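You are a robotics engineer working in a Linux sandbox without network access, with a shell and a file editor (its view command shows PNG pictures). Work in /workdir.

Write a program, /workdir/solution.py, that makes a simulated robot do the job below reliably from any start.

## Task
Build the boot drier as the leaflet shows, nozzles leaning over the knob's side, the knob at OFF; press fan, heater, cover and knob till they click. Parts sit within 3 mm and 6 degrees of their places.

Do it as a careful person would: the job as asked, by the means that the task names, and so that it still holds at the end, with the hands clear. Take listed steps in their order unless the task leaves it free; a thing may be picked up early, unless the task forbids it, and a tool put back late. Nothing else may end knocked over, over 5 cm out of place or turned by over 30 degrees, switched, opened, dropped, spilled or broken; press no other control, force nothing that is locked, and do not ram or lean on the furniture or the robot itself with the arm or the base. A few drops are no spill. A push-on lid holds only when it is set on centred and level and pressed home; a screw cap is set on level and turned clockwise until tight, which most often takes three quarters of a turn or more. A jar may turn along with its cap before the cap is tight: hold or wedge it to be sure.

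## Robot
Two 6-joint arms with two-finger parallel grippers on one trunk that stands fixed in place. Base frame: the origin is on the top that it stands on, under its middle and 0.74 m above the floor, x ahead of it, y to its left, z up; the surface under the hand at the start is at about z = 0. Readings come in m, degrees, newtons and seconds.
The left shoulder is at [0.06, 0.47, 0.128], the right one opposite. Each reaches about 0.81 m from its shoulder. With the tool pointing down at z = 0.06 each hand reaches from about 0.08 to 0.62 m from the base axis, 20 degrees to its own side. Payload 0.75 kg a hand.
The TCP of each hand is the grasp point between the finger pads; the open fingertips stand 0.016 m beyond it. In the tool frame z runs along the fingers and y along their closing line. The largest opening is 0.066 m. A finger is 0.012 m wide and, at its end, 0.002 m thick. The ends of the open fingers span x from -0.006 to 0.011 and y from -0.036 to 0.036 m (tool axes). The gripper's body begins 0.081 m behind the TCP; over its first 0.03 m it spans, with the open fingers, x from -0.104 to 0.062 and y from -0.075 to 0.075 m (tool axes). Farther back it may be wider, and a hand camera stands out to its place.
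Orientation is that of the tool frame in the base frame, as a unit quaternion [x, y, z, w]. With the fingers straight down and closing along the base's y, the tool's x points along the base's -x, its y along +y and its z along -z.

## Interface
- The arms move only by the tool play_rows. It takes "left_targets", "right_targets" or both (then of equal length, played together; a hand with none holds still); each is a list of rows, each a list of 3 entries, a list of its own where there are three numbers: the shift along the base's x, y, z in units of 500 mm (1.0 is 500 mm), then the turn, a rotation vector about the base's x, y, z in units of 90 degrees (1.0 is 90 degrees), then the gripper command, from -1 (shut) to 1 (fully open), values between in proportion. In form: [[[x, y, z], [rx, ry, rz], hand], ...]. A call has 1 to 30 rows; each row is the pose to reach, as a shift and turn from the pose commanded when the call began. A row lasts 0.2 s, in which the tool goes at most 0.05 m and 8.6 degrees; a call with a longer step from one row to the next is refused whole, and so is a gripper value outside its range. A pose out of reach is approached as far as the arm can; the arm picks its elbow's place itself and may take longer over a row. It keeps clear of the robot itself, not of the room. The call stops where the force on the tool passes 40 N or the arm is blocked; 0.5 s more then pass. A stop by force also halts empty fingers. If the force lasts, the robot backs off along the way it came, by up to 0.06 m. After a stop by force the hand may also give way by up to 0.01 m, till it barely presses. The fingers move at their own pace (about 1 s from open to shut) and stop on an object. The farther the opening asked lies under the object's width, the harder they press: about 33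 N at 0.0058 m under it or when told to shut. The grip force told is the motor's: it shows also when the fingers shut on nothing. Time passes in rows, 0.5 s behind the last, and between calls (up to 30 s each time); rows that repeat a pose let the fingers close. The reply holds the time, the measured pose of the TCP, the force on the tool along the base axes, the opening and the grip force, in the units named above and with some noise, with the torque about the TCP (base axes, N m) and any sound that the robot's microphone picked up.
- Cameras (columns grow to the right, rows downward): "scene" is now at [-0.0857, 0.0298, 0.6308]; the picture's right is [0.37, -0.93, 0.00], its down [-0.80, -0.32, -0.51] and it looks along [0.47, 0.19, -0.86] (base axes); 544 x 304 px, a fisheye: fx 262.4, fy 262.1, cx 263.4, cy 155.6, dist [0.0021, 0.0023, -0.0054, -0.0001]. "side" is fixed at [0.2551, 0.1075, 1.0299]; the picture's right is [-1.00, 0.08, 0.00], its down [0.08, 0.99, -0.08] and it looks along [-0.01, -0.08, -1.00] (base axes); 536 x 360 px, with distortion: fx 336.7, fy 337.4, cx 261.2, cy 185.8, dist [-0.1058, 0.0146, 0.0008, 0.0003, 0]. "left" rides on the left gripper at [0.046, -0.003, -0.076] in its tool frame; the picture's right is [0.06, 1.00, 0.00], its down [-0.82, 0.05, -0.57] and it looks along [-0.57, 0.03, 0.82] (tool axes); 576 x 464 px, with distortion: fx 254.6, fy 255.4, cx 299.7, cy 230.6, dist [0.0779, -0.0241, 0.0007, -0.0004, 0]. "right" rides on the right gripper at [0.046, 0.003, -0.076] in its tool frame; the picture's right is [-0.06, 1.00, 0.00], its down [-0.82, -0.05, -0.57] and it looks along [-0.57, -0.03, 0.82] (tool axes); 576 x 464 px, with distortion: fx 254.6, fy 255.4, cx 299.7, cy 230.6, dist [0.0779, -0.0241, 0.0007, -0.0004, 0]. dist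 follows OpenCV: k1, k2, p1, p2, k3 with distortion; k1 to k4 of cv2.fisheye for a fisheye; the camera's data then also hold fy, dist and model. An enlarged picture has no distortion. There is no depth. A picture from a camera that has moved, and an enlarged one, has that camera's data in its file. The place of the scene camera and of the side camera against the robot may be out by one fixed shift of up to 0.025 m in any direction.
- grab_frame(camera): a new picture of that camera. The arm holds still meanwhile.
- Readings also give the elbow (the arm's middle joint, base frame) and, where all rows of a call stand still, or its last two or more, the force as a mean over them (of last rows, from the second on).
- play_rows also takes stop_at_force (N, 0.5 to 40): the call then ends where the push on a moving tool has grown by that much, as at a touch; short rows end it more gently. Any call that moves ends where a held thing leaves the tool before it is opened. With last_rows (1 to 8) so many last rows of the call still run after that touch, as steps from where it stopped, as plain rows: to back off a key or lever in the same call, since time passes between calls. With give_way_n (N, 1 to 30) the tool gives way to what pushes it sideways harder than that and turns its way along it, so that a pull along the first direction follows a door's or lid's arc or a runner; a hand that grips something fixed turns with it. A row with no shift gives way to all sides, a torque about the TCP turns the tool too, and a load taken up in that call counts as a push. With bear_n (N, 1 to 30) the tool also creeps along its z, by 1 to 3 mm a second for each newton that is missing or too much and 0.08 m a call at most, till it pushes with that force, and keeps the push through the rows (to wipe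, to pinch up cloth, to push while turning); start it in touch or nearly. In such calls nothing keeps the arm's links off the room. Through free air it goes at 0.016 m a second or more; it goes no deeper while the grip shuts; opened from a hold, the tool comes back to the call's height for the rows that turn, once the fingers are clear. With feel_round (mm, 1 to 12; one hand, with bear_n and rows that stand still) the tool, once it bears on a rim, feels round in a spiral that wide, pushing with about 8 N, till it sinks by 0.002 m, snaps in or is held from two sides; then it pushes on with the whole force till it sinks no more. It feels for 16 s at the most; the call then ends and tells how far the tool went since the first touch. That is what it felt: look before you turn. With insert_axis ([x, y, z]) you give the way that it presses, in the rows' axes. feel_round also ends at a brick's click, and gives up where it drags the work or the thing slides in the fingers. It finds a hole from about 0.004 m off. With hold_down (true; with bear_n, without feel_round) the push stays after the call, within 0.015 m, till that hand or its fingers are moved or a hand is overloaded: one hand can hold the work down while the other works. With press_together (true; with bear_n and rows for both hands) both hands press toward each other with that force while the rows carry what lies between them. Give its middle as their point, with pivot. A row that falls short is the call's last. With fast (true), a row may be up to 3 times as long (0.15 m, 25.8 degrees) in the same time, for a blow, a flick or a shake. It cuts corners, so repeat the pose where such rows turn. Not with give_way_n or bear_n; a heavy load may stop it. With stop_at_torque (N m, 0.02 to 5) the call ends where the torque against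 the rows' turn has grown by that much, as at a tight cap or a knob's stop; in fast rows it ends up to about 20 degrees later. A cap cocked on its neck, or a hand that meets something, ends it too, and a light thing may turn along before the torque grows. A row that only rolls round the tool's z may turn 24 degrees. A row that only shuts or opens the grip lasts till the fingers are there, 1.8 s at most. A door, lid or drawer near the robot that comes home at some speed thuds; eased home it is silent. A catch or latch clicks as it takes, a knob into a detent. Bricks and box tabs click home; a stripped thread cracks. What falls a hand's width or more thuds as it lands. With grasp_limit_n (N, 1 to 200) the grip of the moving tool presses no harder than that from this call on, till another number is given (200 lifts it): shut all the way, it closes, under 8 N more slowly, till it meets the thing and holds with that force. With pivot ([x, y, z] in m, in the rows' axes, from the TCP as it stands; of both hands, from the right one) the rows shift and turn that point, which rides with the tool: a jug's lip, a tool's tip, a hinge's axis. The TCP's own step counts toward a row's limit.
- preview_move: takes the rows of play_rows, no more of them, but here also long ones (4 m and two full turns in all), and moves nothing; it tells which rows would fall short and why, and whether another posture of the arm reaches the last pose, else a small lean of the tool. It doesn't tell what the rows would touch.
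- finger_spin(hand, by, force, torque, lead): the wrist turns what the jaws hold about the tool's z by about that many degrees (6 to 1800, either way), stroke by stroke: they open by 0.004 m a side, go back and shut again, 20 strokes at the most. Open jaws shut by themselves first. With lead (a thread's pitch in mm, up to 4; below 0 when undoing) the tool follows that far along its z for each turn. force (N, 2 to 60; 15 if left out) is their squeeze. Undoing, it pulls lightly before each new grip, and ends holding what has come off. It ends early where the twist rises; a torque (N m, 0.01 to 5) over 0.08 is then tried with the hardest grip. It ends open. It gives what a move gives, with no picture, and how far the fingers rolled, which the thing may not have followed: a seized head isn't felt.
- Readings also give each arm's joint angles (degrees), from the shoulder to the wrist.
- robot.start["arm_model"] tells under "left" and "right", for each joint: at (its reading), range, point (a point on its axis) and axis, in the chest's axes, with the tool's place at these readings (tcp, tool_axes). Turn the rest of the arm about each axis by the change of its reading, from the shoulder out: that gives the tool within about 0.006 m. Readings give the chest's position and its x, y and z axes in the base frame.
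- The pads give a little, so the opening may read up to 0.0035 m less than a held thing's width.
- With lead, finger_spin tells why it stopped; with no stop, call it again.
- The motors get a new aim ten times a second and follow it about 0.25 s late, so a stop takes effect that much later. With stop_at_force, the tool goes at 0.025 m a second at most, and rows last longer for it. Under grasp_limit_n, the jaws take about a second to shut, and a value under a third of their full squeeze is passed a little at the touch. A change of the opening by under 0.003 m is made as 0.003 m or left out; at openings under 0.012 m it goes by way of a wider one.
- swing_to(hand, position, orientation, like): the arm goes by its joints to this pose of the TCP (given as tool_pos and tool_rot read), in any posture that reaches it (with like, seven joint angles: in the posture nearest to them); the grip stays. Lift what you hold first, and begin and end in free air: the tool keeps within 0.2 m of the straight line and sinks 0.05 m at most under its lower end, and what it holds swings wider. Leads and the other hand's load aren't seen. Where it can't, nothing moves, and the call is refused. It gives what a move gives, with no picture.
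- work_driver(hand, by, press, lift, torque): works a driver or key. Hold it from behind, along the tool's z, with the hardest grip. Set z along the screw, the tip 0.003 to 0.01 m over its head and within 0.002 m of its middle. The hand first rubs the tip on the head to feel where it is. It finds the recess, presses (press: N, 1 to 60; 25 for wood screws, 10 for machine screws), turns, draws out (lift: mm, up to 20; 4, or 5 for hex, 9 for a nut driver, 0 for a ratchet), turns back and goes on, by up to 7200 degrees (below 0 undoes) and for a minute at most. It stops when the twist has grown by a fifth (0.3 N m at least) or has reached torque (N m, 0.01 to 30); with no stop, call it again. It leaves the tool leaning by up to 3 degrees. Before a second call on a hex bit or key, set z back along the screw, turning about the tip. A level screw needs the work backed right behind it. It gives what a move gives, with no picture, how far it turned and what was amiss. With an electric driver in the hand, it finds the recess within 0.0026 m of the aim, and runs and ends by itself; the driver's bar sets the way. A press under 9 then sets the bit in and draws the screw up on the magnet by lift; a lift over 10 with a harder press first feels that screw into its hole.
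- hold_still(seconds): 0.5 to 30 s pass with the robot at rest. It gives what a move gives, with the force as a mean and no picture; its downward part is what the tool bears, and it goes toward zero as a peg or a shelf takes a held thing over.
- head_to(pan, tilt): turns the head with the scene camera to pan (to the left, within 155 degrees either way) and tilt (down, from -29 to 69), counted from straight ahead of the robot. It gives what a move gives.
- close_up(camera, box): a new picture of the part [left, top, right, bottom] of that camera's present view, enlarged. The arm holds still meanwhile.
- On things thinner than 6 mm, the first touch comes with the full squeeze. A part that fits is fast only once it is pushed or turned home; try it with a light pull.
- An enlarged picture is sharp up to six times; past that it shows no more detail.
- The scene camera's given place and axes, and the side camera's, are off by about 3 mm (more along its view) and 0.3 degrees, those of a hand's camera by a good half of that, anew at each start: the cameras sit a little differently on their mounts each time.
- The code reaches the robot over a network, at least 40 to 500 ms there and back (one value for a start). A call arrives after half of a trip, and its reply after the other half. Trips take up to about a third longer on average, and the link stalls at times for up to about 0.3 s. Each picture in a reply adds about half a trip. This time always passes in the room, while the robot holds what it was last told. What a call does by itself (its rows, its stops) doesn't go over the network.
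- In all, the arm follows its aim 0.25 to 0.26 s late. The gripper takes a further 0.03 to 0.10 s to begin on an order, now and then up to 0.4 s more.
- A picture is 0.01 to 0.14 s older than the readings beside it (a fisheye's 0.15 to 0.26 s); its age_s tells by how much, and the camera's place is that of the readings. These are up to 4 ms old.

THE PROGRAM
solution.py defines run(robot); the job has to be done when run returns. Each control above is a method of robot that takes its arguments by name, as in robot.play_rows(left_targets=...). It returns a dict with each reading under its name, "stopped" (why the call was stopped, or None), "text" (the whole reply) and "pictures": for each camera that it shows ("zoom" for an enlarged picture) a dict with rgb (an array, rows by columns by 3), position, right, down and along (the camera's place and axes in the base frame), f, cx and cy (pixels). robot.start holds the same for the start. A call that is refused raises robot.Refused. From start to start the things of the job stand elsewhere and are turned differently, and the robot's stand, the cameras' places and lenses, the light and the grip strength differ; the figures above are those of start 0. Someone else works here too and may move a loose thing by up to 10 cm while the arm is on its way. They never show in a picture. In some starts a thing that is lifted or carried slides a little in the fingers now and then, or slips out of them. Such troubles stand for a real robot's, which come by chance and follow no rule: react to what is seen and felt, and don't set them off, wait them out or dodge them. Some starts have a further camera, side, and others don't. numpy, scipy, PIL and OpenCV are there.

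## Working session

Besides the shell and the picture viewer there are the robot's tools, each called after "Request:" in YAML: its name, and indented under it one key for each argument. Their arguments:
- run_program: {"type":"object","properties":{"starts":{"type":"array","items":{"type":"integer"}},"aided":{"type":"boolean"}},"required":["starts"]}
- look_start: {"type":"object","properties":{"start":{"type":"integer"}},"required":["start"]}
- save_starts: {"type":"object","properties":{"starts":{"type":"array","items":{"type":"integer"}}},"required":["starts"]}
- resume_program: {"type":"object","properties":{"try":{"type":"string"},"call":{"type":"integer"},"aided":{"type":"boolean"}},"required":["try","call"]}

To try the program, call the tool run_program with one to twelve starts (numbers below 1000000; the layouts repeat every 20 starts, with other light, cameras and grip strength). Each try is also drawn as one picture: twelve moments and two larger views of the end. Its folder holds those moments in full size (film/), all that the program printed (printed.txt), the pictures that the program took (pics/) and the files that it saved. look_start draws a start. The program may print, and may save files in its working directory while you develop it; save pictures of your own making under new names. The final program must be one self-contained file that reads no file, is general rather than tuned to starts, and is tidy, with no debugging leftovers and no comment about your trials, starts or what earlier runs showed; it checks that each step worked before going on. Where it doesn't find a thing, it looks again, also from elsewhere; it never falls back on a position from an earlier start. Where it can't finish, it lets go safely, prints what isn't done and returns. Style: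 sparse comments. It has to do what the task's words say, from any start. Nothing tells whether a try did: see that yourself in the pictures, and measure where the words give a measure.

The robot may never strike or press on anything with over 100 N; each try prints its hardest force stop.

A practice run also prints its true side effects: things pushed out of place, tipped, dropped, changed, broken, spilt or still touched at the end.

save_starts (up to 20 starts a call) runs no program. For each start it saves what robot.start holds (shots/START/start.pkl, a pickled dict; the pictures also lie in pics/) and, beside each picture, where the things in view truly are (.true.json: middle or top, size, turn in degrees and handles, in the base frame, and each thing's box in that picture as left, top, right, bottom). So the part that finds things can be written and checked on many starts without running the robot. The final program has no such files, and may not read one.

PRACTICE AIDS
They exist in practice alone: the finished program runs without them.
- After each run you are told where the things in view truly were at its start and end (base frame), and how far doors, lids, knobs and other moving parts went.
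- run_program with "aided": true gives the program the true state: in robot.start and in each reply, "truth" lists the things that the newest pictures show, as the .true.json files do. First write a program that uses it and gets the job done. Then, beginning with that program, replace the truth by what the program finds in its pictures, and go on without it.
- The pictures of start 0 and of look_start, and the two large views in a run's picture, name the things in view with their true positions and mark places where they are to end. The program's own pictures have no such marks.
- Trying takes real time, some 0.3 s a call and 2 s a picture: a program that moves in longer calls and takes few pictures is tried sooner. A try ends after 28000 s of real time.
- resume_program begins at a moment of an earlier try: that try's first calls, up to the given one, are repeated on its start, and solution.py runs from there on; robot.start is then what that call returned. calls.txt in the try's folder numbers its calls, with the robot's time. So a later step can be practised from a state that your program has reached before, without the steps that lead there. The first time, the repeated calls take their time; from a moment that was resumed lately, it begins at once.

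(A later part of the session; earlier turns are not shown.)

```bash
cd /workdir && ls && wc -l src/* && cat mk.sh && cat src/a_geom.py src/b_shape.py src/c_parts.py
```

```text
P.json
ba.py
dev.py
ed.py
exp1.py
f3.sh
grid.py
k1.py
k2.py
lib0.py
m1.py
m2.py
m3.py
m4.py
m5.py
m6.py
m7.py
mk.sh
mont.py
pics
pm.py
runs
shots
solution.py
src
src_008
start0
t1.py
t2.py
t3.py
t4.py
t5.py
t6.py
t7.py
t8.py
t9.py
v
zdev.py
   74 src/a_geom.py
   60 src/b_shape.py
  172 src/c_parts.py
  236 src/d_vision.py
   93 src/e_belief.py
  252 src/f_world.py
  241 src/g_arm.py
  177 src/h_plan.py
  316 src/i_job.py
 1621 total
cd /workdir; cat src/*.py > solution.py; [ "$1" = final ] || cat zdev.py >> solution.py; python3 -c "import ast;ast.parse(open('solution.py').read())"; python3 -m pyflakes solution.py 2>/dev/null | head
from contextlib import suppress
from functools import partial

import cv2
import numpy as np
from scipy.spatial.transform import Rotation

MM = 0.001
EYE = np.eye(4)
UP = np.array([0, 0, 1.0])
inv, norm = np.linalg.inv, np.linalg.norm


# ---------------------------------------------------------------- geometry

def turn(vector):
    return cv2.Rodrigues(np.radians(np.array(vector, float)))[0]


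def spin(axis, degrees):
    a, i, j = np.radians(degrees), (axis + 1) % 3, (axis + 2) % 3
    R = np.zeros(np.shape(a) + (3, 3))
    R[..., axis, axis] = 1
    R[..., i, i] = R[..., j, j] = np.cos(a)
    R[..., j, i], R[..., i, j] = np.sin(a), -np.sin(a)
    return R


rx, ry, rz = (partial(spin, axis) for axis in range(3))


def pose(R=np.eye(3), p=(0, 0, 0)):
    T = np.zeros(np.broadcast_shapes(R.shape[:-2], np.shape(p)[:-1]) + (4, 4))
    T[..., :3, :3], T[..., :3, 3], T[..., 3, 3] = R, p, 1
    return T


def at(x, y, z, R=np.eye(3)):
    return pose(R, np.array([x, y, z]) * MM)


def apply(T, points):
    if T.ndim == 2:
        return points @ T[:3, :3].T + T[:3, 3]
    return points @ T[:, :3, :3].transpose(0, 2, 1) + T[:, None, :3, 3]


def rotvec(R):
    return Rotation.from_matrix(R[:3, :3]).as_rotvec(degrees=True)


def unit(v):
    return v / np.maximum(norm(v, axis=-1, keepdims=True), 1e-12)


def shifted(T, d):
    return pose(T[..., :3, :3], T[..., :3, 3] + d)


def delta(A, B):
    """Shift (m) and turn (degrees) that take pose A to pose B."""
    return np.r_[B[:3, 3] - A[:3, 3], rotvec(B[:3, :3] @ A[:3, :3].T)]


def moved(T, d):
    return pose(turn(d[3:]) @ T[:3, :3], T[:3, 3] + d[:3])


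def tilt_of(T):
    return np.degrees(np.arccos(np.clip(T[..., 2, 2], -1, 1)))


def yaw_of(T):
    return np.degrees(np.arctan2(T[1, 0] - T[0, 1], T[0, 0] + T[1, 1]))


# ---------------------------------------------------------------- shapes

PAINT = {name: np.log(np.array(rgb, float) + 8) for name, rgb in dict(
    black=(30, 30, 30), dark=(72, 74, 77), white=(215, 215, 212), grey=(186, 186, 181),
    steel=(115, 115, 114), vent=(92, 92, 97), orange=(205, 118, 55), red=(160, 66, 60), blue=(72, 112, 170),
    teal=(80, 142, 141), wood=(160, 120, 80), board=(76, 93, 86), table=(175, 165, 145)).items()}


def rect(w, d, z, x=0, y=0):
    return np.array([[x - w / 2, y - d / 2, z], [x + w / 2, y - d / 2, z],
                     [x + w / 2, y + d / 2, z], [x - w / 2, y + d / 2, z]], float)


def ring(r, z, x=0, y=0, n=24):
    a = np.arange(n) * 2 * np.pi / n
    return np.c_[x + r * np.cos(a), y + r * np.sin(a), np.full(n, z)]


class Shape:
    """A surface of flat faces, given in mm, with the edges that show in a picture."""

    def __init__(self):
        self.faces, self.edges, self.colours, self.backdrop = [], [], set(), False

    def face(self, points, paint):
        p = points * MM
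        self.colours.add(paint)
        normal = unit(np.cross(p - p[0], np.roll(p, -1, 0) - p[0]).sum(0))
        self.faces += [(p[[0, k, k + 1]], normal, PAINT[paint]) for k in range(1, len(p) - 1)]
        return [(a, b, normal) for a, b in zip(p, np.roll(p, -1, 0))]

    def loft(self, paint, *rings, caps=True, soft=False):
        sides = []
        for low, high in zip(rings, rings[1:]):
            for k in range(len(low)):
                sides += self.face(np.array([low[k - 1], low[k], high[k], high[k - 1]]), paint)
        if caps:
            sides += self.face(rings[0][::-1], paint) + self.face(rings[-1], paint)
        seen = {}
        for a, b, normal in sides:
            other = seen.pop((b.tobytes(), a.tobytes()), None)
            if other is None:
                seen[a.tobytes(), b.tobytes()] = normal
            elif np.cross(normal, other) @ (b - a) > 1e-9:
                self.edges.append((a, b, normal, other, not soft and normal @ other < 0.95))
        return self

    def mark(self, paint, points):
        self.edges += [(a, b, n, n, True) for a, b, n in self.face(points, paint)]
        return self

    def done(self):
        self.tris, self.normals, self.paints = map(np.array, zip(*self.faces))
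        self.a, self.b, self.left, self.right, self.sharp = map(np.array, zip(*self.edges))
        self.corners = np.unique(self.tris.reshape(-1, 3), axis=0)
        self.middle = (self.corners.min(0) + self.corners.max(0)) / 2
        self.radius = norm(self.corners - self.middle, axis=1).max()
        return self


# ---------------------------------------------------------------- the kit (mm)

PAD, TIP = np.array([[2.7, 0, 8], [2.7, 0, 16]]) * MM
HALF_TURN = (EYE, pose(rz(180)))
AROUND = range(-180, 180, 15)
FROM_ABOVE = (-45, -30, -20, -10, 0, 10, 20, 30, 45)


def span(x0, x1, y0, y1, z):
    return rect(x1 - x0, y1 - y0, z, (x0 + x1) / 2, (y0 + y1) / 2)


def block(w, d, z0, z1, x=0, y=0):
    return np.array([[x, y, (z0 + z1) / 2], [w / 2, d / 2, (z1 - z0) / 2]]) * MM


def socket(shape, paint, w, d, z0, z1, x=0, flat=1.5, wall=3.0, lead=3.0):
    steps = ((0, z0), (0, z1), (flat, z1), (wall, z1 - lead), (wall, z0))
    return shape.loft(paint, *[rect(w - 2 * i, d - 2 * i, z, x) for i, z in steps], caps=False)


def rounded(shape, paint, w, d, z0, z1, r, y=0):
    steps = ((0, z0), (0, z1 - r), (0.3 * r, z1 - 0.3 * r), (r, z1))
    return shape.loft(paint, *[rect(w - 2 * i, d - 2 * i, z, 0, y) for i, z in steps], soft=True)


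def grille(shape, paint, x, count, pitch, width, z0, z1):
    for side in (1, -1):
        for y in (np.arange(count) - (count - 1) / 2) * pitch:
            a, b = y - width / 2, y + width / 2
            shape.mark(paint, np.array([[x, a, z0], [x, b, z0], [x, b, z1], [x, a, z1]]) * [side, side, 1])
    return shape


def pinches(points, heading, width, leans):
    """Grasps (tool pose in the part, width) that close along a level heading of the part."""
    turns = [rz(heading - 90 + flip) @ ry(180 + lean) for flip in (0, 180) for lean in leans]
    return [(pose(R, np.array(p) * MM - R @ PAD), width * MM) for p in points for R in turns]


class Kind:
    """How a sort of thing looks, what room it takes, how it can rest and how it can be held."""

    def __init__(self, shape, paint, blocks, rests=(), twins=(EYE,), grasps=()):
        self.shape, self.paint, self.blocks = shape.done(), paint, np.array(blocks)
        self.twins, self.grasps = twins, list(grasps)
        faces = np.stack(np.meshgrid(*[np.linspace(-1, 1, 5)] * 3), -1).reshape(-1, 3)
        faces = faces[(np.abs(faces) == 1).sum(1) > 1]
        self.hull = np.concatenate([centre + faces * half for centre, half in self.blocks])
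        self.rests = []
        for R in (np.eye(3), *rests):
            lowest, middle = (shape.corners @ R[2]).min(), R @ shape.middle
            self.rests.append(pose(R, (-middle[0], -middle[1], -lowest)))


def make_board():
    shape = Shape().loft('board', rect(270, 700, -6), rect(270, 700, 0))
    shape.backdrop = True
    return Kind(shape, 'board', [block(270, 700, -30, 0)])


def make_stand():
    return Kind(socket(Shape(), 'wood', 79.2, 15.2, 0, 10), 'wood', [block(80, 16, 0, 10)])


def make_leaflet():
    shape = Shape().loft('white', rect(4, 420, 0), rect(4, 420, 265, 124))
    return Kind(shape, 'white', [block(200, 420, z, z + 45, 98 + z * 0.47) for z in range(0, 265, 45)])


def make_column(foot, radius, height):
    shape = Shape().loft('dark', ring(foot, 0, n=16), ring(foot, 20, n=16))
    shape.loft('dark', ring(radius, 20, n=8), ring(radius, min(height, 120), n=8))
    return Kind(shape, 'dark', [block(1.8 * foot, 1.8 * foot, 0, 20), block(1.8 * radius, 1.8 * radius, 0, height)])


def make_case():
    shape = socket(Shape(), 'dark', 215.2, 91.2, 0, 55, flat=2.4, wall=3.6, lead=2.4)
    shape.face(rect(208, 84, 10), 'dark')
    rounded(shape, 'dark', 216, 52.4, 0, 34, 3, -71.8)
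    socket(shape, 'grey', 15.2, 79.2, 10, 28, -72)
    socket(shape, 'grey', 25.2, 63.2, 10, 24, 62)
    shape.loft('steel', ring(16, 10, -8), ring(16, 18, -8), caps=False).mark('white', ring(16, 18, -8))
    for x, y, z0, z1 in ((-8, 0, 18, 35), (60, -70, 34, 44)):
        shape.loft('steel', *[ring(r, z, x, y, 12) for r, z in ((3, z0), (3, z1 - 2), (1.5, z1))], soft=True)
        shape.mark('white', ring(1.5, z1 + 0.02, x, y, 12))
    strokes = [(x, x + 2, -68.5, -59) for x in (-95.1, -61.7, -51.9, -42, -32.1, -28.3, -19.2)]
    strokes += [(-28.3, -20.9, y, y + 1.6) for y in (-68.5, -64.5, -60.6)]
    strokes += [(-64.6, -56.7, -60.6, -59), (78.5, 84.3, -75, -73.7), (89.2, 90.9, -74.9, -66.3),
                (93.2, 94.9, -74.9, -70)]
    for x in (30.3, 36.2):
        strokes += [(x, x + 1.5, -73.9, -67.2), (x, x + 4.9, -68.4, -67.2), (x, x + 4.9, -71.4, -70.2)]
    for stroke in strokes:
        shape.mark('white', span(*stroke, 34.4))
    for x, y, r in ((-81.05, -63.75, 4.85), (-70.3, -63.75, 4.85), (25.85, -70.6, 3.4)):
        shape.mark('white', ring(r, 34.4, x, y, 16)).mark('dark', ring(0.63 * r, 34.42, x, y, 12))
    walls = [block(216, 4, 0, 55, 0, y) for y in (-44, 44)] + [block(4, 92, 0, 55, x) for x in (-106, 106)]
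    return Kind(shape, 'dark', walls + [
        block(216, 98, 0, 10), block(216, 52, 0, 34, 0, -72), block(15, 79, 0, 28, -72),
        block(25, 63, 0, 24, 62), block(6, 6, 0, 35, -8), block(6, 6, 0, 44, 60, -70)])


def make_filter():
    shape = Shape().loft('blue', rect(6, 70, 0), rect(7.8, 72, 2), rect(7.8, 72, 35))
    return Kind(grille(shape, 'grey', 3.95, 1, 0, 63, 5, 30), 'blue', [block(8, 72, 0, 35)],
                (ry(90),), HALF_TURN, pinches([(0, 0, 29.5)], 0, 8, FROM_ABOVE))


def make_heater():
    shape = Shape().loft('red', rect(17.2, 55.2, 0), rect(18, 56, 0.6), rect(18, 56, 34))
    grasps = pinches([(0, 0, 26)], 0, 18, FROM_ABOVE) + pinches([(0, 0, 17)], 0, 18, AROUND)
    grasps += pinches([(-3.5, 0, 20), (3.5, 0, 20)], 90, 56, range(-180, 180, 5))
    grasps += [(at(0, 0, 17, ry(a)) @ T, w) for a in (-90, 90) for T, w in pinches([(0, 0, 2)], 0, 34, (-20, 0, 20))]
    return Kind(grille(shape, 'white', 9.4, 14, 3.4, 1.5, 13.2, 30.8), 'red', [block(18, 56, 0, 34)],
                (ry(90), rx(180), rx(90)), HALF_TURN, grasps)


def make_fan():
    shape = Shape().loft('orange', ring(29, 0, n=36), ring(29, 3, n=36))
    shape.loft('orange', ring(8, 3), ring(8, 28), ring(7, 29))
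    for a in range(0, 360, 30):
        shape.loft('orange', *[span(14, 28.5, -0.8, 0.8, z) @ rz(a).T for z in (3, 15)])
    grasps = [g for a in range(0, 180, 30) for g in pinches([(0, 0, 25)], a, 16, FROM_ABOVE)]
    return Kind(shape, 'orange', [block(58, 34, 0, 15), block(34, 58, 0, 15), block(16, 16, 0, 29)],
                (rx(147), rx(90)), [pose(rz(a)) for a in range(0, 360, 30)], grasps)


def make_cover():
    shape = Shape().loft('white', rect(216, 92, 7.2), rect(216, 92, 10.2))
    shape.loft('grey', rect(204, 80, 0), rect(206.8, 82.8, 3), rect(206.8, 82.8, 7.2), soft=True)
    for x in (-60, 60):
        socket(shape, 'grey', 43.2, 35.2, 10.2, 32.5, x)
        for k in range(-2, 3):
            shape.mark('vent', rect(3.6, 20, 10.6, x + 6 * k))
    rounded(shape, 'white', 40, 12, 10.2, 26.8, 2)
    blocks = [block(216, 92, 0, 10), block(40, 12, 0, 27), block(43, 35, 0, 32, -60), block(43, 35, 0, 32, 60)]
    grasps = pinches([(0, 0, 21.5)], 90, 12, FROM_ABOVE[1:-1]) + pinches([(0, 0, 21.5)], 0, 40, FROM_ABOVE)
    return Kind(shape, 'white', blocks, (), HALF_TURN, grasps)


def make_tube():
    steps = ((1.2, 0), (0, 2.4), (0, 107.6), (1.2, 110), (3, 110), (3, 0), (1.2, 0))
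    shape = Shape().loft('teal', *[rect(36 - 2 * i, 28 - 2 * i, z) for i, z in steps], caps=False)
    points = [(0, 0, 14), (0, 0, 96)]
    twins = HALF_TURN + (at(0, 0, 110, rx(180)), at(0, 0, 110, ry(180)))
    return Kind(shape, 'teal', [block(36, 28, 0, 110)], (rx(90), ry(90)), twins,
                pinches(points, 90, 28, AROUND) + pinches(points, 0, 36, AROUND))


def make_nozzle():
    shape = Shape().loft('dark', rect(43.2, 35.2, 0), rect(43.2, 35.2, 21))
    side = np.array([[-18.2, 21.3], [18.2, 21.3], [17.7, 35.1], [8.3, 51.6], [-19.6, 68], [-32.8, 68],
                     [-37.6, 58.7], [-36.7, 55.8]])
    inward = unit(np.roll(side, -1, 0) - side) @ [[0, 1], [-1, 0]]
    inward = (inward + np.roll(inward, 1, 0)) / (1 + (inward * np.roll(inward, 1, 0)).sum(1))[:, None]
    steps = ((-21.4, 3), (-20.5, 0.9), (-18.4, 0), (18.4, 0), (20.5, 0.9), (21.4, 3))
    shape.loft('dark', *[np.c_[np.full(8, x), side + inward * i] for x, i in steps], soft=True)
    for x in range(-14, 15, 7):
        shape.mark('orange', span(x - 2.05, x + 2.05, -32.7, -20.5, 68.2))
    grasps = pinches([(0, -3, 41)], 0, 43, AROUND) + pinches([(0, 0, 11)], 90, 35, AROUND)
    return Kind(shape, 'dark', [block(43, 36, 0, 50), block(43, 40, 40, 68, 0, -18)],
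                (rx(71), ry(90), ry(-90), rx(-120), rx(-150)), (EYE,), grasps)


def make_knob():
    shape = Shape().loft('white', ring(15, 0, n=32), ring(15, 16.5, n=32), ring(13.5, 18, n=32))
    shape.mark('red', span(-13.7, -1.7, -1.4, 1.4, 18.4))
    grasps = [g for a in range(0, 180, 15) for g in pinches([(0, 0, 11.5)], a, 30, FROM_ABOVE)]
    return Kind(shape, 'white', [block(30, 18, 0, 18), block(18, 30, 0, 18)],
                (rx(180), rx(90), ry(90), ry(-90)), (EYE,), grasps)
```

```bash
cd /workdir && cat src/d_vision.py src/e_belief.py
```

```text
# ---------------------------------------------------------------- fitting shapes to pictures

OPPONENT = np.array([[1 / 3, 1 / 3, 1 / 3], [1, -1, 0], [0.5, 0.5, -1]], np.float32)


class View:
    """An undistorted picture and the pose of its camera."""

    def __init__(self, picture, frame):
        self.rgb, self.frame = picture['rgb'], frame
        self.f, self.c = picture['f'], np.array([picture['cx'], picture['cy']])
        self.size = np.array(self.rgb.shape[1::-1])
        self.blurred = {}

    @property
    def camera(self):
        return self.frame.T

    def smooth(self, sigma):
        if sigma not in self.blurred:
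            self.blurred[sigma] = cv2.GaussianBlur(self.rgb.astype(np.float32), (0, 0), sigma)
        return self.blurred[sigma]

    def local(self, points):
        return (points - self.camera[:3, 3]) @ self.camera[:3, :3]

    def project(self, points):
        p = self.local(points)
        return self.f * p[..., :2] / np.maximum(p[..., 2:], 1e-3) + self.c

    def rays(self, uv):
        return np.concatenate([(uv - self.c) / self.f, np.ones_like(uv[..., :1])], -1)

    def on_level(self, uv, z):
        d = self.rays(np.asarray(uv, float)) @ self.camera[:3, :3].T
        return self.camera[:3, 3] + d * (z - self.camera[2, 3]) / d[..., 2:]

    def inside(self, uv, margin=3):
        return ((uv > margin) & (uv < self.size - 1 - margin)).all(-1)

    def sample(self, uv, sigma):
        return cv2.remap(self.smooth(sigma), uv.astype(np.float32), None, cv2.INTER_LINEAR,
                         borderMode=cv2.BORDER_REPLICATE)

    def cast(self, scene, uv):
        """Depth, expected log colour and index in the scene of what these pixels show."""
        rays = self.rays(uv).astype(np.float32)
        nearness = np.zeros(len(uv), np.float32)
        colour = np.tile(PAINT['table'], (len(uv), 1))
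        owner = np.full(len(uv), -1)
        for index, (shape, T) in enumerate(scene):
            centre = self.local(apply(T, shape.middle))
            close = np.flatnonzero(norm(np.cross(unit(rays), centre), axis=1) < shape.radius)
            if not len(close):
                continue
            normals = shape.normals @ T[:3, :3].T
            tris = self.local(apply(T, shape.tris))
            sides = np.cross(tris[:, [1, 2, 0]], tris[:, [2, 0, 1]])
            volume = (sides[:, 0] * tris[:, 0]).sum(1)
            front = np.flatnonzero(volume < -1e-13)
            if not len(front):
                continue
            sides = (sides[front] / volume[front, None, None]).astype(np.float32)
            u, v, w = (rays[close] @ sides[:, k].T for k in range(3))
            hits = np.where(np.minimum(np.minimum(u, v), w) >= 0, u + v + w, 0)
            first = hits.argmax(1)
            near = hits[np.arange(len(close)), first] * (0.7 if index and shape.backdrop else 1)
            won = near > nearness[close]
            rows, face = close[won], front[first[won]]
            shade = np.log(0.5 + 0.5 * np.clip(normals[face, 2], -0.3, 1))
            nearness[rows], owner[rows] = near[won], index
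            colour[rows] = shape.paints[face] + shade[:, None]
        return 1 / np.maximum(nearness, 1e-3), colour, owner


class Outline:
    """Points on the edges of a shape that a view should show, with the expected colour step."""

    def __init__(self, view, shape, T, others=(), count=500, reach=1.5, margin=3):
        eye = apply(inv(T), view.camera[:3, 3])
        left = ((eye - shape.a) * shape.left).sum(1) > 0
        right = ((eye - shape.a) * shape.right).sum(1) > 0
        edge = np.flatnonzero((left != right) | (left & shape.sharp))
        span = shape.b[edge] - shape.a[edge]
        sight = (shape.a[edge] + shape.b[edge]) / 2 - eye
        length = norm(np.cross(span, unit(sight)), axis=1) / np.maximum(norm(sight, axis=1), 0.04)
        ends, total = np.cumsum(length * view.f), length.sum() * view.f
        pitch = max(2.5, total / (8 * count))
        marks = np.arange(0.5, total - 0.5, pitch)
        k = np.searchsorted(ends, marks)
        along = 1 - (ends[k] - marks) / (length[k] * view.f)
        points = shape.a[edge[k]] + along[:, None] * span[k]
        world = apply(T, points)
        keep = np.flatnonzero(view.inside(view.project(world), margin) & (view.local(world)[:, 2] > 0.02))
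        stride = max(1, len(keep) // (2 * count))
        keep = keep[::stride]
        self.view, self.edge, self.pitch = view, edge[k[keep]], pitch * stride
        self.points, self.tangents = points[keep], unit(span[k[keep]])
        scene = [(shape, T), *others]
        world = apply(T, self.points + 0.1 * MM * (shape.left + shape.right)[self.edge])
        depth = view.cast(scene, view.project(world))[0]
        self.keep(depth > view.local(world)[:, 2] - 1.0 * MM)
        uv, normal = self.project(T)
        _, colour, owner = view.cast(scene, np.concatenate([uv + d * reach * normal for d in (1, -1, 2.2, -2.2)]))
        colour, owner = colour.reshape(4, -1, 3) @ OPPONENT.T, owner.reshape(4, -1)
        self.step = (colour[0] - colour[1]).astype(np.float32)
        size = (self.step ** 2).sum(1)
        narrow = ((colour[:2] - colour[2:]) ** 2).sum((0, 2)) > 0.5 * size
        self.trust = size / (size + 0.12) * np.where(narrow, 0.3, 1)
        upright = (np.abs(shape.left @ T[2, :3]) < 0.5) & (np.abs(shape.right @ T[2, :3]) < 0.5)
        corner = (upright & (shape.left != shape.right).any(1))[self.edge]
        self.rim = owner[0] != owner[1]
        self.keep((owner[:2] == 0).any(0) & (self.rim | (size > 1e-4) | corner))

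    def keep(self, mask):
        for name, value in vars(self).items():
            if isinstance(value, np.ndarray):
                setattr(self, name, value[mask])

    def weights(self):
        """Points on one edge err together, so those of a long edge count less."""
        weight = (1 + np.bincount(self.edge)[self.edge] * self.pitch / 25) ** -0.5
        return weight / weight.mean()

    def project(self, T):
        uv = self.view.project(apply(T, self.points))
        t = unit(self.view.project(apply(T, self.points + 0.1 * MM * self.tangents)) - uv)
        return uv, np.c_[t[:, 1], -t[:, 0]]

    def rate(self, step):
        """How well seen colour steps (points x places x 3) agree with the expected ones, 0 to 1."""
        size = np.sqrt((step * step).sum(-1)) + 1e-6
        cos = np.einsum('nsk,nk->ns', step, unit(self.step)) / size
        trust = self.trust[:, None]
        strength = size * size / (size * size + (0.05 + 0.12 * norm(self.step, axis=1)[:, None]) ** 2)
        return strength * ((1 - trust) * 0.7 + trust * np.maximum(cos, 0) ** 2)

    def match(self, T, window):
        """The likeliest edge across each point: its offset in pixels and its weight."""
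        uv, normal = self.project(T)
        sigma, stride = (1.0, 1.0) if window < 8 else (2.0, 2.0)
        half = int(2 * window / stride) + 4
        offsets = np.arange(-half, half + 1) * stride
        line = uv[:, None] + offsets[:, None] * normal[:, None]
        side = 1.5 * sigma * np.c_[-normal[:, 1], normal[:, 0]][:, None]
        a, b = self.view.sample(line + side, sigma), self.view.sample(line - side, sigma)
        profile = (a + b + self.view.sample(line, sigma)) / 3
        slope = norm(profile[:, 2:] - profile[:, :-2], axis=2)
        before, peak, after = slope[:, :-2], slope[:, 1:-1], slope[:, 2:]
        logs = np.log(profile + 8) @ OPPONENT.T
        skew = norm(a - b, axis=2)[:, 2:-2] / (1.5 * peak + 1)
        rate = self.rate(logs[:, 4:] - logs[:, :-4]) / (1 + (2 * skew) ** 2)
        rate *= (peak >= before) & (peak > after) & self.view.inside(line[:, 2:-2], 2)
        best = (rate * np.exp(-0.5 * (offsets[2:-2] / window) ** 2)).argmax(1)
        rows = np.arange(len(uv))
        before, peak, after = before[rows, best], peak[rows, best], after[rows, best]
        fine = np.clip(0.5 * (after - before) / np.maximum(2 * peak - before - after, 1e-6), -1, 1)
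        return offsets[2:-2][best] + fine * stride, rate[rows, best]

    def jacobian(self, T):
        """Pixels across each edge per shift (m) and turn (degrees) of the shape."""
        world = apply(T, self.points)
        p, normal = self.view.local(world), self.project(T)[1]
        g = np.c_[normal, -(normal * p[:, :2]).sum(1) / p[:, 2]] * self.view.f / p[:, 2:]
        g = g @ self.view.camera[:3, :3].T
        return np.c_[g, np.radians(np.cross(world - T[:3, 3], g))]

    def scan(self, T, radius, stride):
        """The mean rating of the outline for each shift of it in the picture."""
        uv, normal = self.project(T)
        steps = np.arange(-int(radius / stride), int(radius / stride) + 1) * stride
        shifts = np.stack(np.meshgrid(steps, steps), -1).reshape(-1, 2)
        places, reach = uv[:, None] + shifts, (0.8 * stride + 0.5) * normal[:, None]
        sigma = max(1.0, round(0.5 * stride))
        a, b = self.view.sample(places + reach, sigma), self.view.sample(places - reach, sigma)
        rate = self.rate(np.log((a + 8) / (b + 8)) @ OPPONENT.T)
        return shifts, (rate * self.trust[:, None]).sum(0) / (self.trust.sum() + 1)


def spread(shift, turn_by):
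    """The covariance of a pose known to so many mm and degrees (numbers or triples)."""
    return np.diag(np.r_[np.ones(3) * shift * MM, np.ones(3) * turn_by] ** 2)


class Fit:
    """A shape's pose refined from a guess, held by a prior (pose and covariance)."""

    def __init__(self, views, shape, T, others, prior, windows, count=400):
        mean, known = prior[0], inv(prior[1])
        self.T, self.score, self.seen, self.prior = T, 0.0, 0, prior
        for k, window in enumerate(windows):
            if k % 2 == 0:
                outlines = [Outline(view, shape, T, others, count) for view in views]
                outlines = [o for o in outlines if len(o.points) > 5]
                if not outlines:
                    return
            offset, rate = map(np.concatenate, zip(*(o.match(T, window) for o in outlines)))
            J = np.concatenate([o.jacobian(T) for o in outlines])
            trust = np.concatenate([o.trust for o in outlines])
            weight = np.concatenate([o.weights() for o in outlines])
            share = weight * min(1, 60 / len(J)) / max(0.5, window / 3) ** 2
            pull, d = delta(T, mean), np.zeros(6)
            for width in (1.5, 1, 0.7, 0.5, 0.4):
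                w = share * rate * (0.25 + trust) / (1 + ((offset - J @ d) / (width * window)) ** 2) ** 2
                H = J.T @ (J * w[:, None])
                d = np.linalg.solve(H + known, J.T @ (w * offset) + known @ pull)
            T = moved(T, d)
        good = rate * np.exp(-0.5 * ((offset - J @ d) / max(1.0, 0.5 * window)) ** 2)
        rim = np.concatenate([o.rim for o in outlines])
        trust = trust * weight * np.where(rim, 1, min(1, (trust[rim].sum() + 5) / (trust[~rim].sum() + 5)))
        self.T, self.covariance = T, inv(H + known)
        self.seen, self.score = len(J), (good * trust).sum() / (trust.sum() + 1)


def search(views, shape, priors, others, radius, steps=14, keep=3, judge=lambda fit: fit.score):
    """Slides each prior's pose over the first view by up to radius (m) and refines the best places."""
    view, found = views[0], []
    for prior in priors:
        T = prior[0]
        pixels = radius * view.f / max(view.local(apply(T, shape.middle))[2], 0.08)
        stride = max(2.0, pixels / steps)
        outline = Outline(view, shape, T, others, 110 if len(priors) == 1 else 60, min(stride, 3))
        if len(outline.points) < 10:
            continue
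        depth = np.median(view.local(apply(T, outline.points))[:, 2])
        shifts, score = outline.scan(T, pixels, stride)
        for _ in range(keep if len(priors) == 1 else 1):
            k = score.argmax()
            found.append((score[k], shifted(T, view.camera[:3, :2] @ shifts[k] * depth / view.f), prior, stride))
            score[norm(shifts - shifts[k], axis=1) < 2.5 * stride] = 0
    found.sort(key=lambda f: -f[0])
    fits = [Fit(views, shape, T, others, prior, (2 * stride, 1.4 * stride, stride, 3, 2), 150)
            for _, T, prior, stride in found[:keep]]
    return max(fits, key=judge, default=None)


# ---------------------------------------------------------------- what is believed about poses

class Belief:
    """A Kalman filter over the error terms of all frames."""

    def __init__(self):
        self.frames, self.P = [], np.zeros((0, 0))

    def add(self, frame):
        self.frames.append(frame)
        self.P = np.pad(self.P, (0, 6))
        return slice(len(self.P) - 6, len(self.P))

    def between(self, a, b, point):
        H = a.jacobian(point) - b.jacobian(point)
        return H, H @ self.P @ H.T

    def absorb(self, H, before, change, after):
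        gain = self.P @ H.T @ inv(before)
        self.P = self.P - gain @ (before - after) @ gain.T
        self.P = (self.P + self.P.T) / 2
        for frame in self.frames:
            frame.correct(gain[frame.slots] @ change)
        self.refresh()

    def refresh(self):
        for frame in self.frames:
            frame.cached = None


class Frame:
    """A pose within a parent frame, uncertain by a shift and a turn in the parent's axes."""

    def __init__(self, belief, local=EYE, parent=None, covariance=0):
        self.belief, self.slots = belief, belief.add(self)
        self.reset(local, parent, covariance)

    @property
    def base(self):
        return self.parent.T if self.parent else EYE

    @property
    def T(self):
        if self.cached is None:
            self.cached = self.base @ self.local
        return self.cached

    def reset(self, local, parent, covariance):
        self.local, self.parent = local, parent
        self.belief.P[self.slots] = self.belief.P[:, self.slots] = 0
        self.loosen(covariance)
        self.belief.refresh()

    def loosen(self, covariance):
        self.belief.P[self.slots, self.slots] += covariance

    def fade(self, share, covariance):
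        """Keeps a share of the error that was learnt; the rest is drawn anew from the covariance."""
        self.local = moved(EYE, share * delta(EYE, self.local))
        self.belief.P[self.slots] *= share
        self.belief.P[:, self.slots] *= share
        self.loosen((1 - share ** 2) * covariance)

    def correct(self, d):
        self.local = moved(self.local, d)

    def jacobian(self, point):
        J = self.parent.jacobian(point) if self.parent else np.zeros((6, len(self.belief.P)))
        R, own = self.base[:3, :3], J[:, self.slots]
        own[:3, :3] = own[3:, 3:] = R
        own[:3, 3:] = np.radians(np.cross(R.T, point - self.T[:3, 3]).T)
        return J

    def attach(self, parent):
        """Moves to another parent without changing the pose or what is known about it."""
        T, F = self.T, np.eye(len(self.belief.P))
        J = self.jacobian(T[:3, 3]) - (parent.jacobian(T[:3, 3]) if parent else 0)
        self.parent = parent
        self.local = inv(self.base) @ T
        F[self.slots] = np.kron(np.eye(2), self.base[:3, :3].T) @ J
        self.belief.P = F @ self.belief.P @ F.T


class Thing(Frame):
    def __init__(self, belief, name, kind, local=None, parent=None, covariance=0):
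        super().__init__(belief, EYE if local is None else local, parent, covariance)
        self.name, self.kind, self.known = name, kind, local is not None

    @property
    def middle(self):
        return apply(self.T, self.kind.shape.middle)
```

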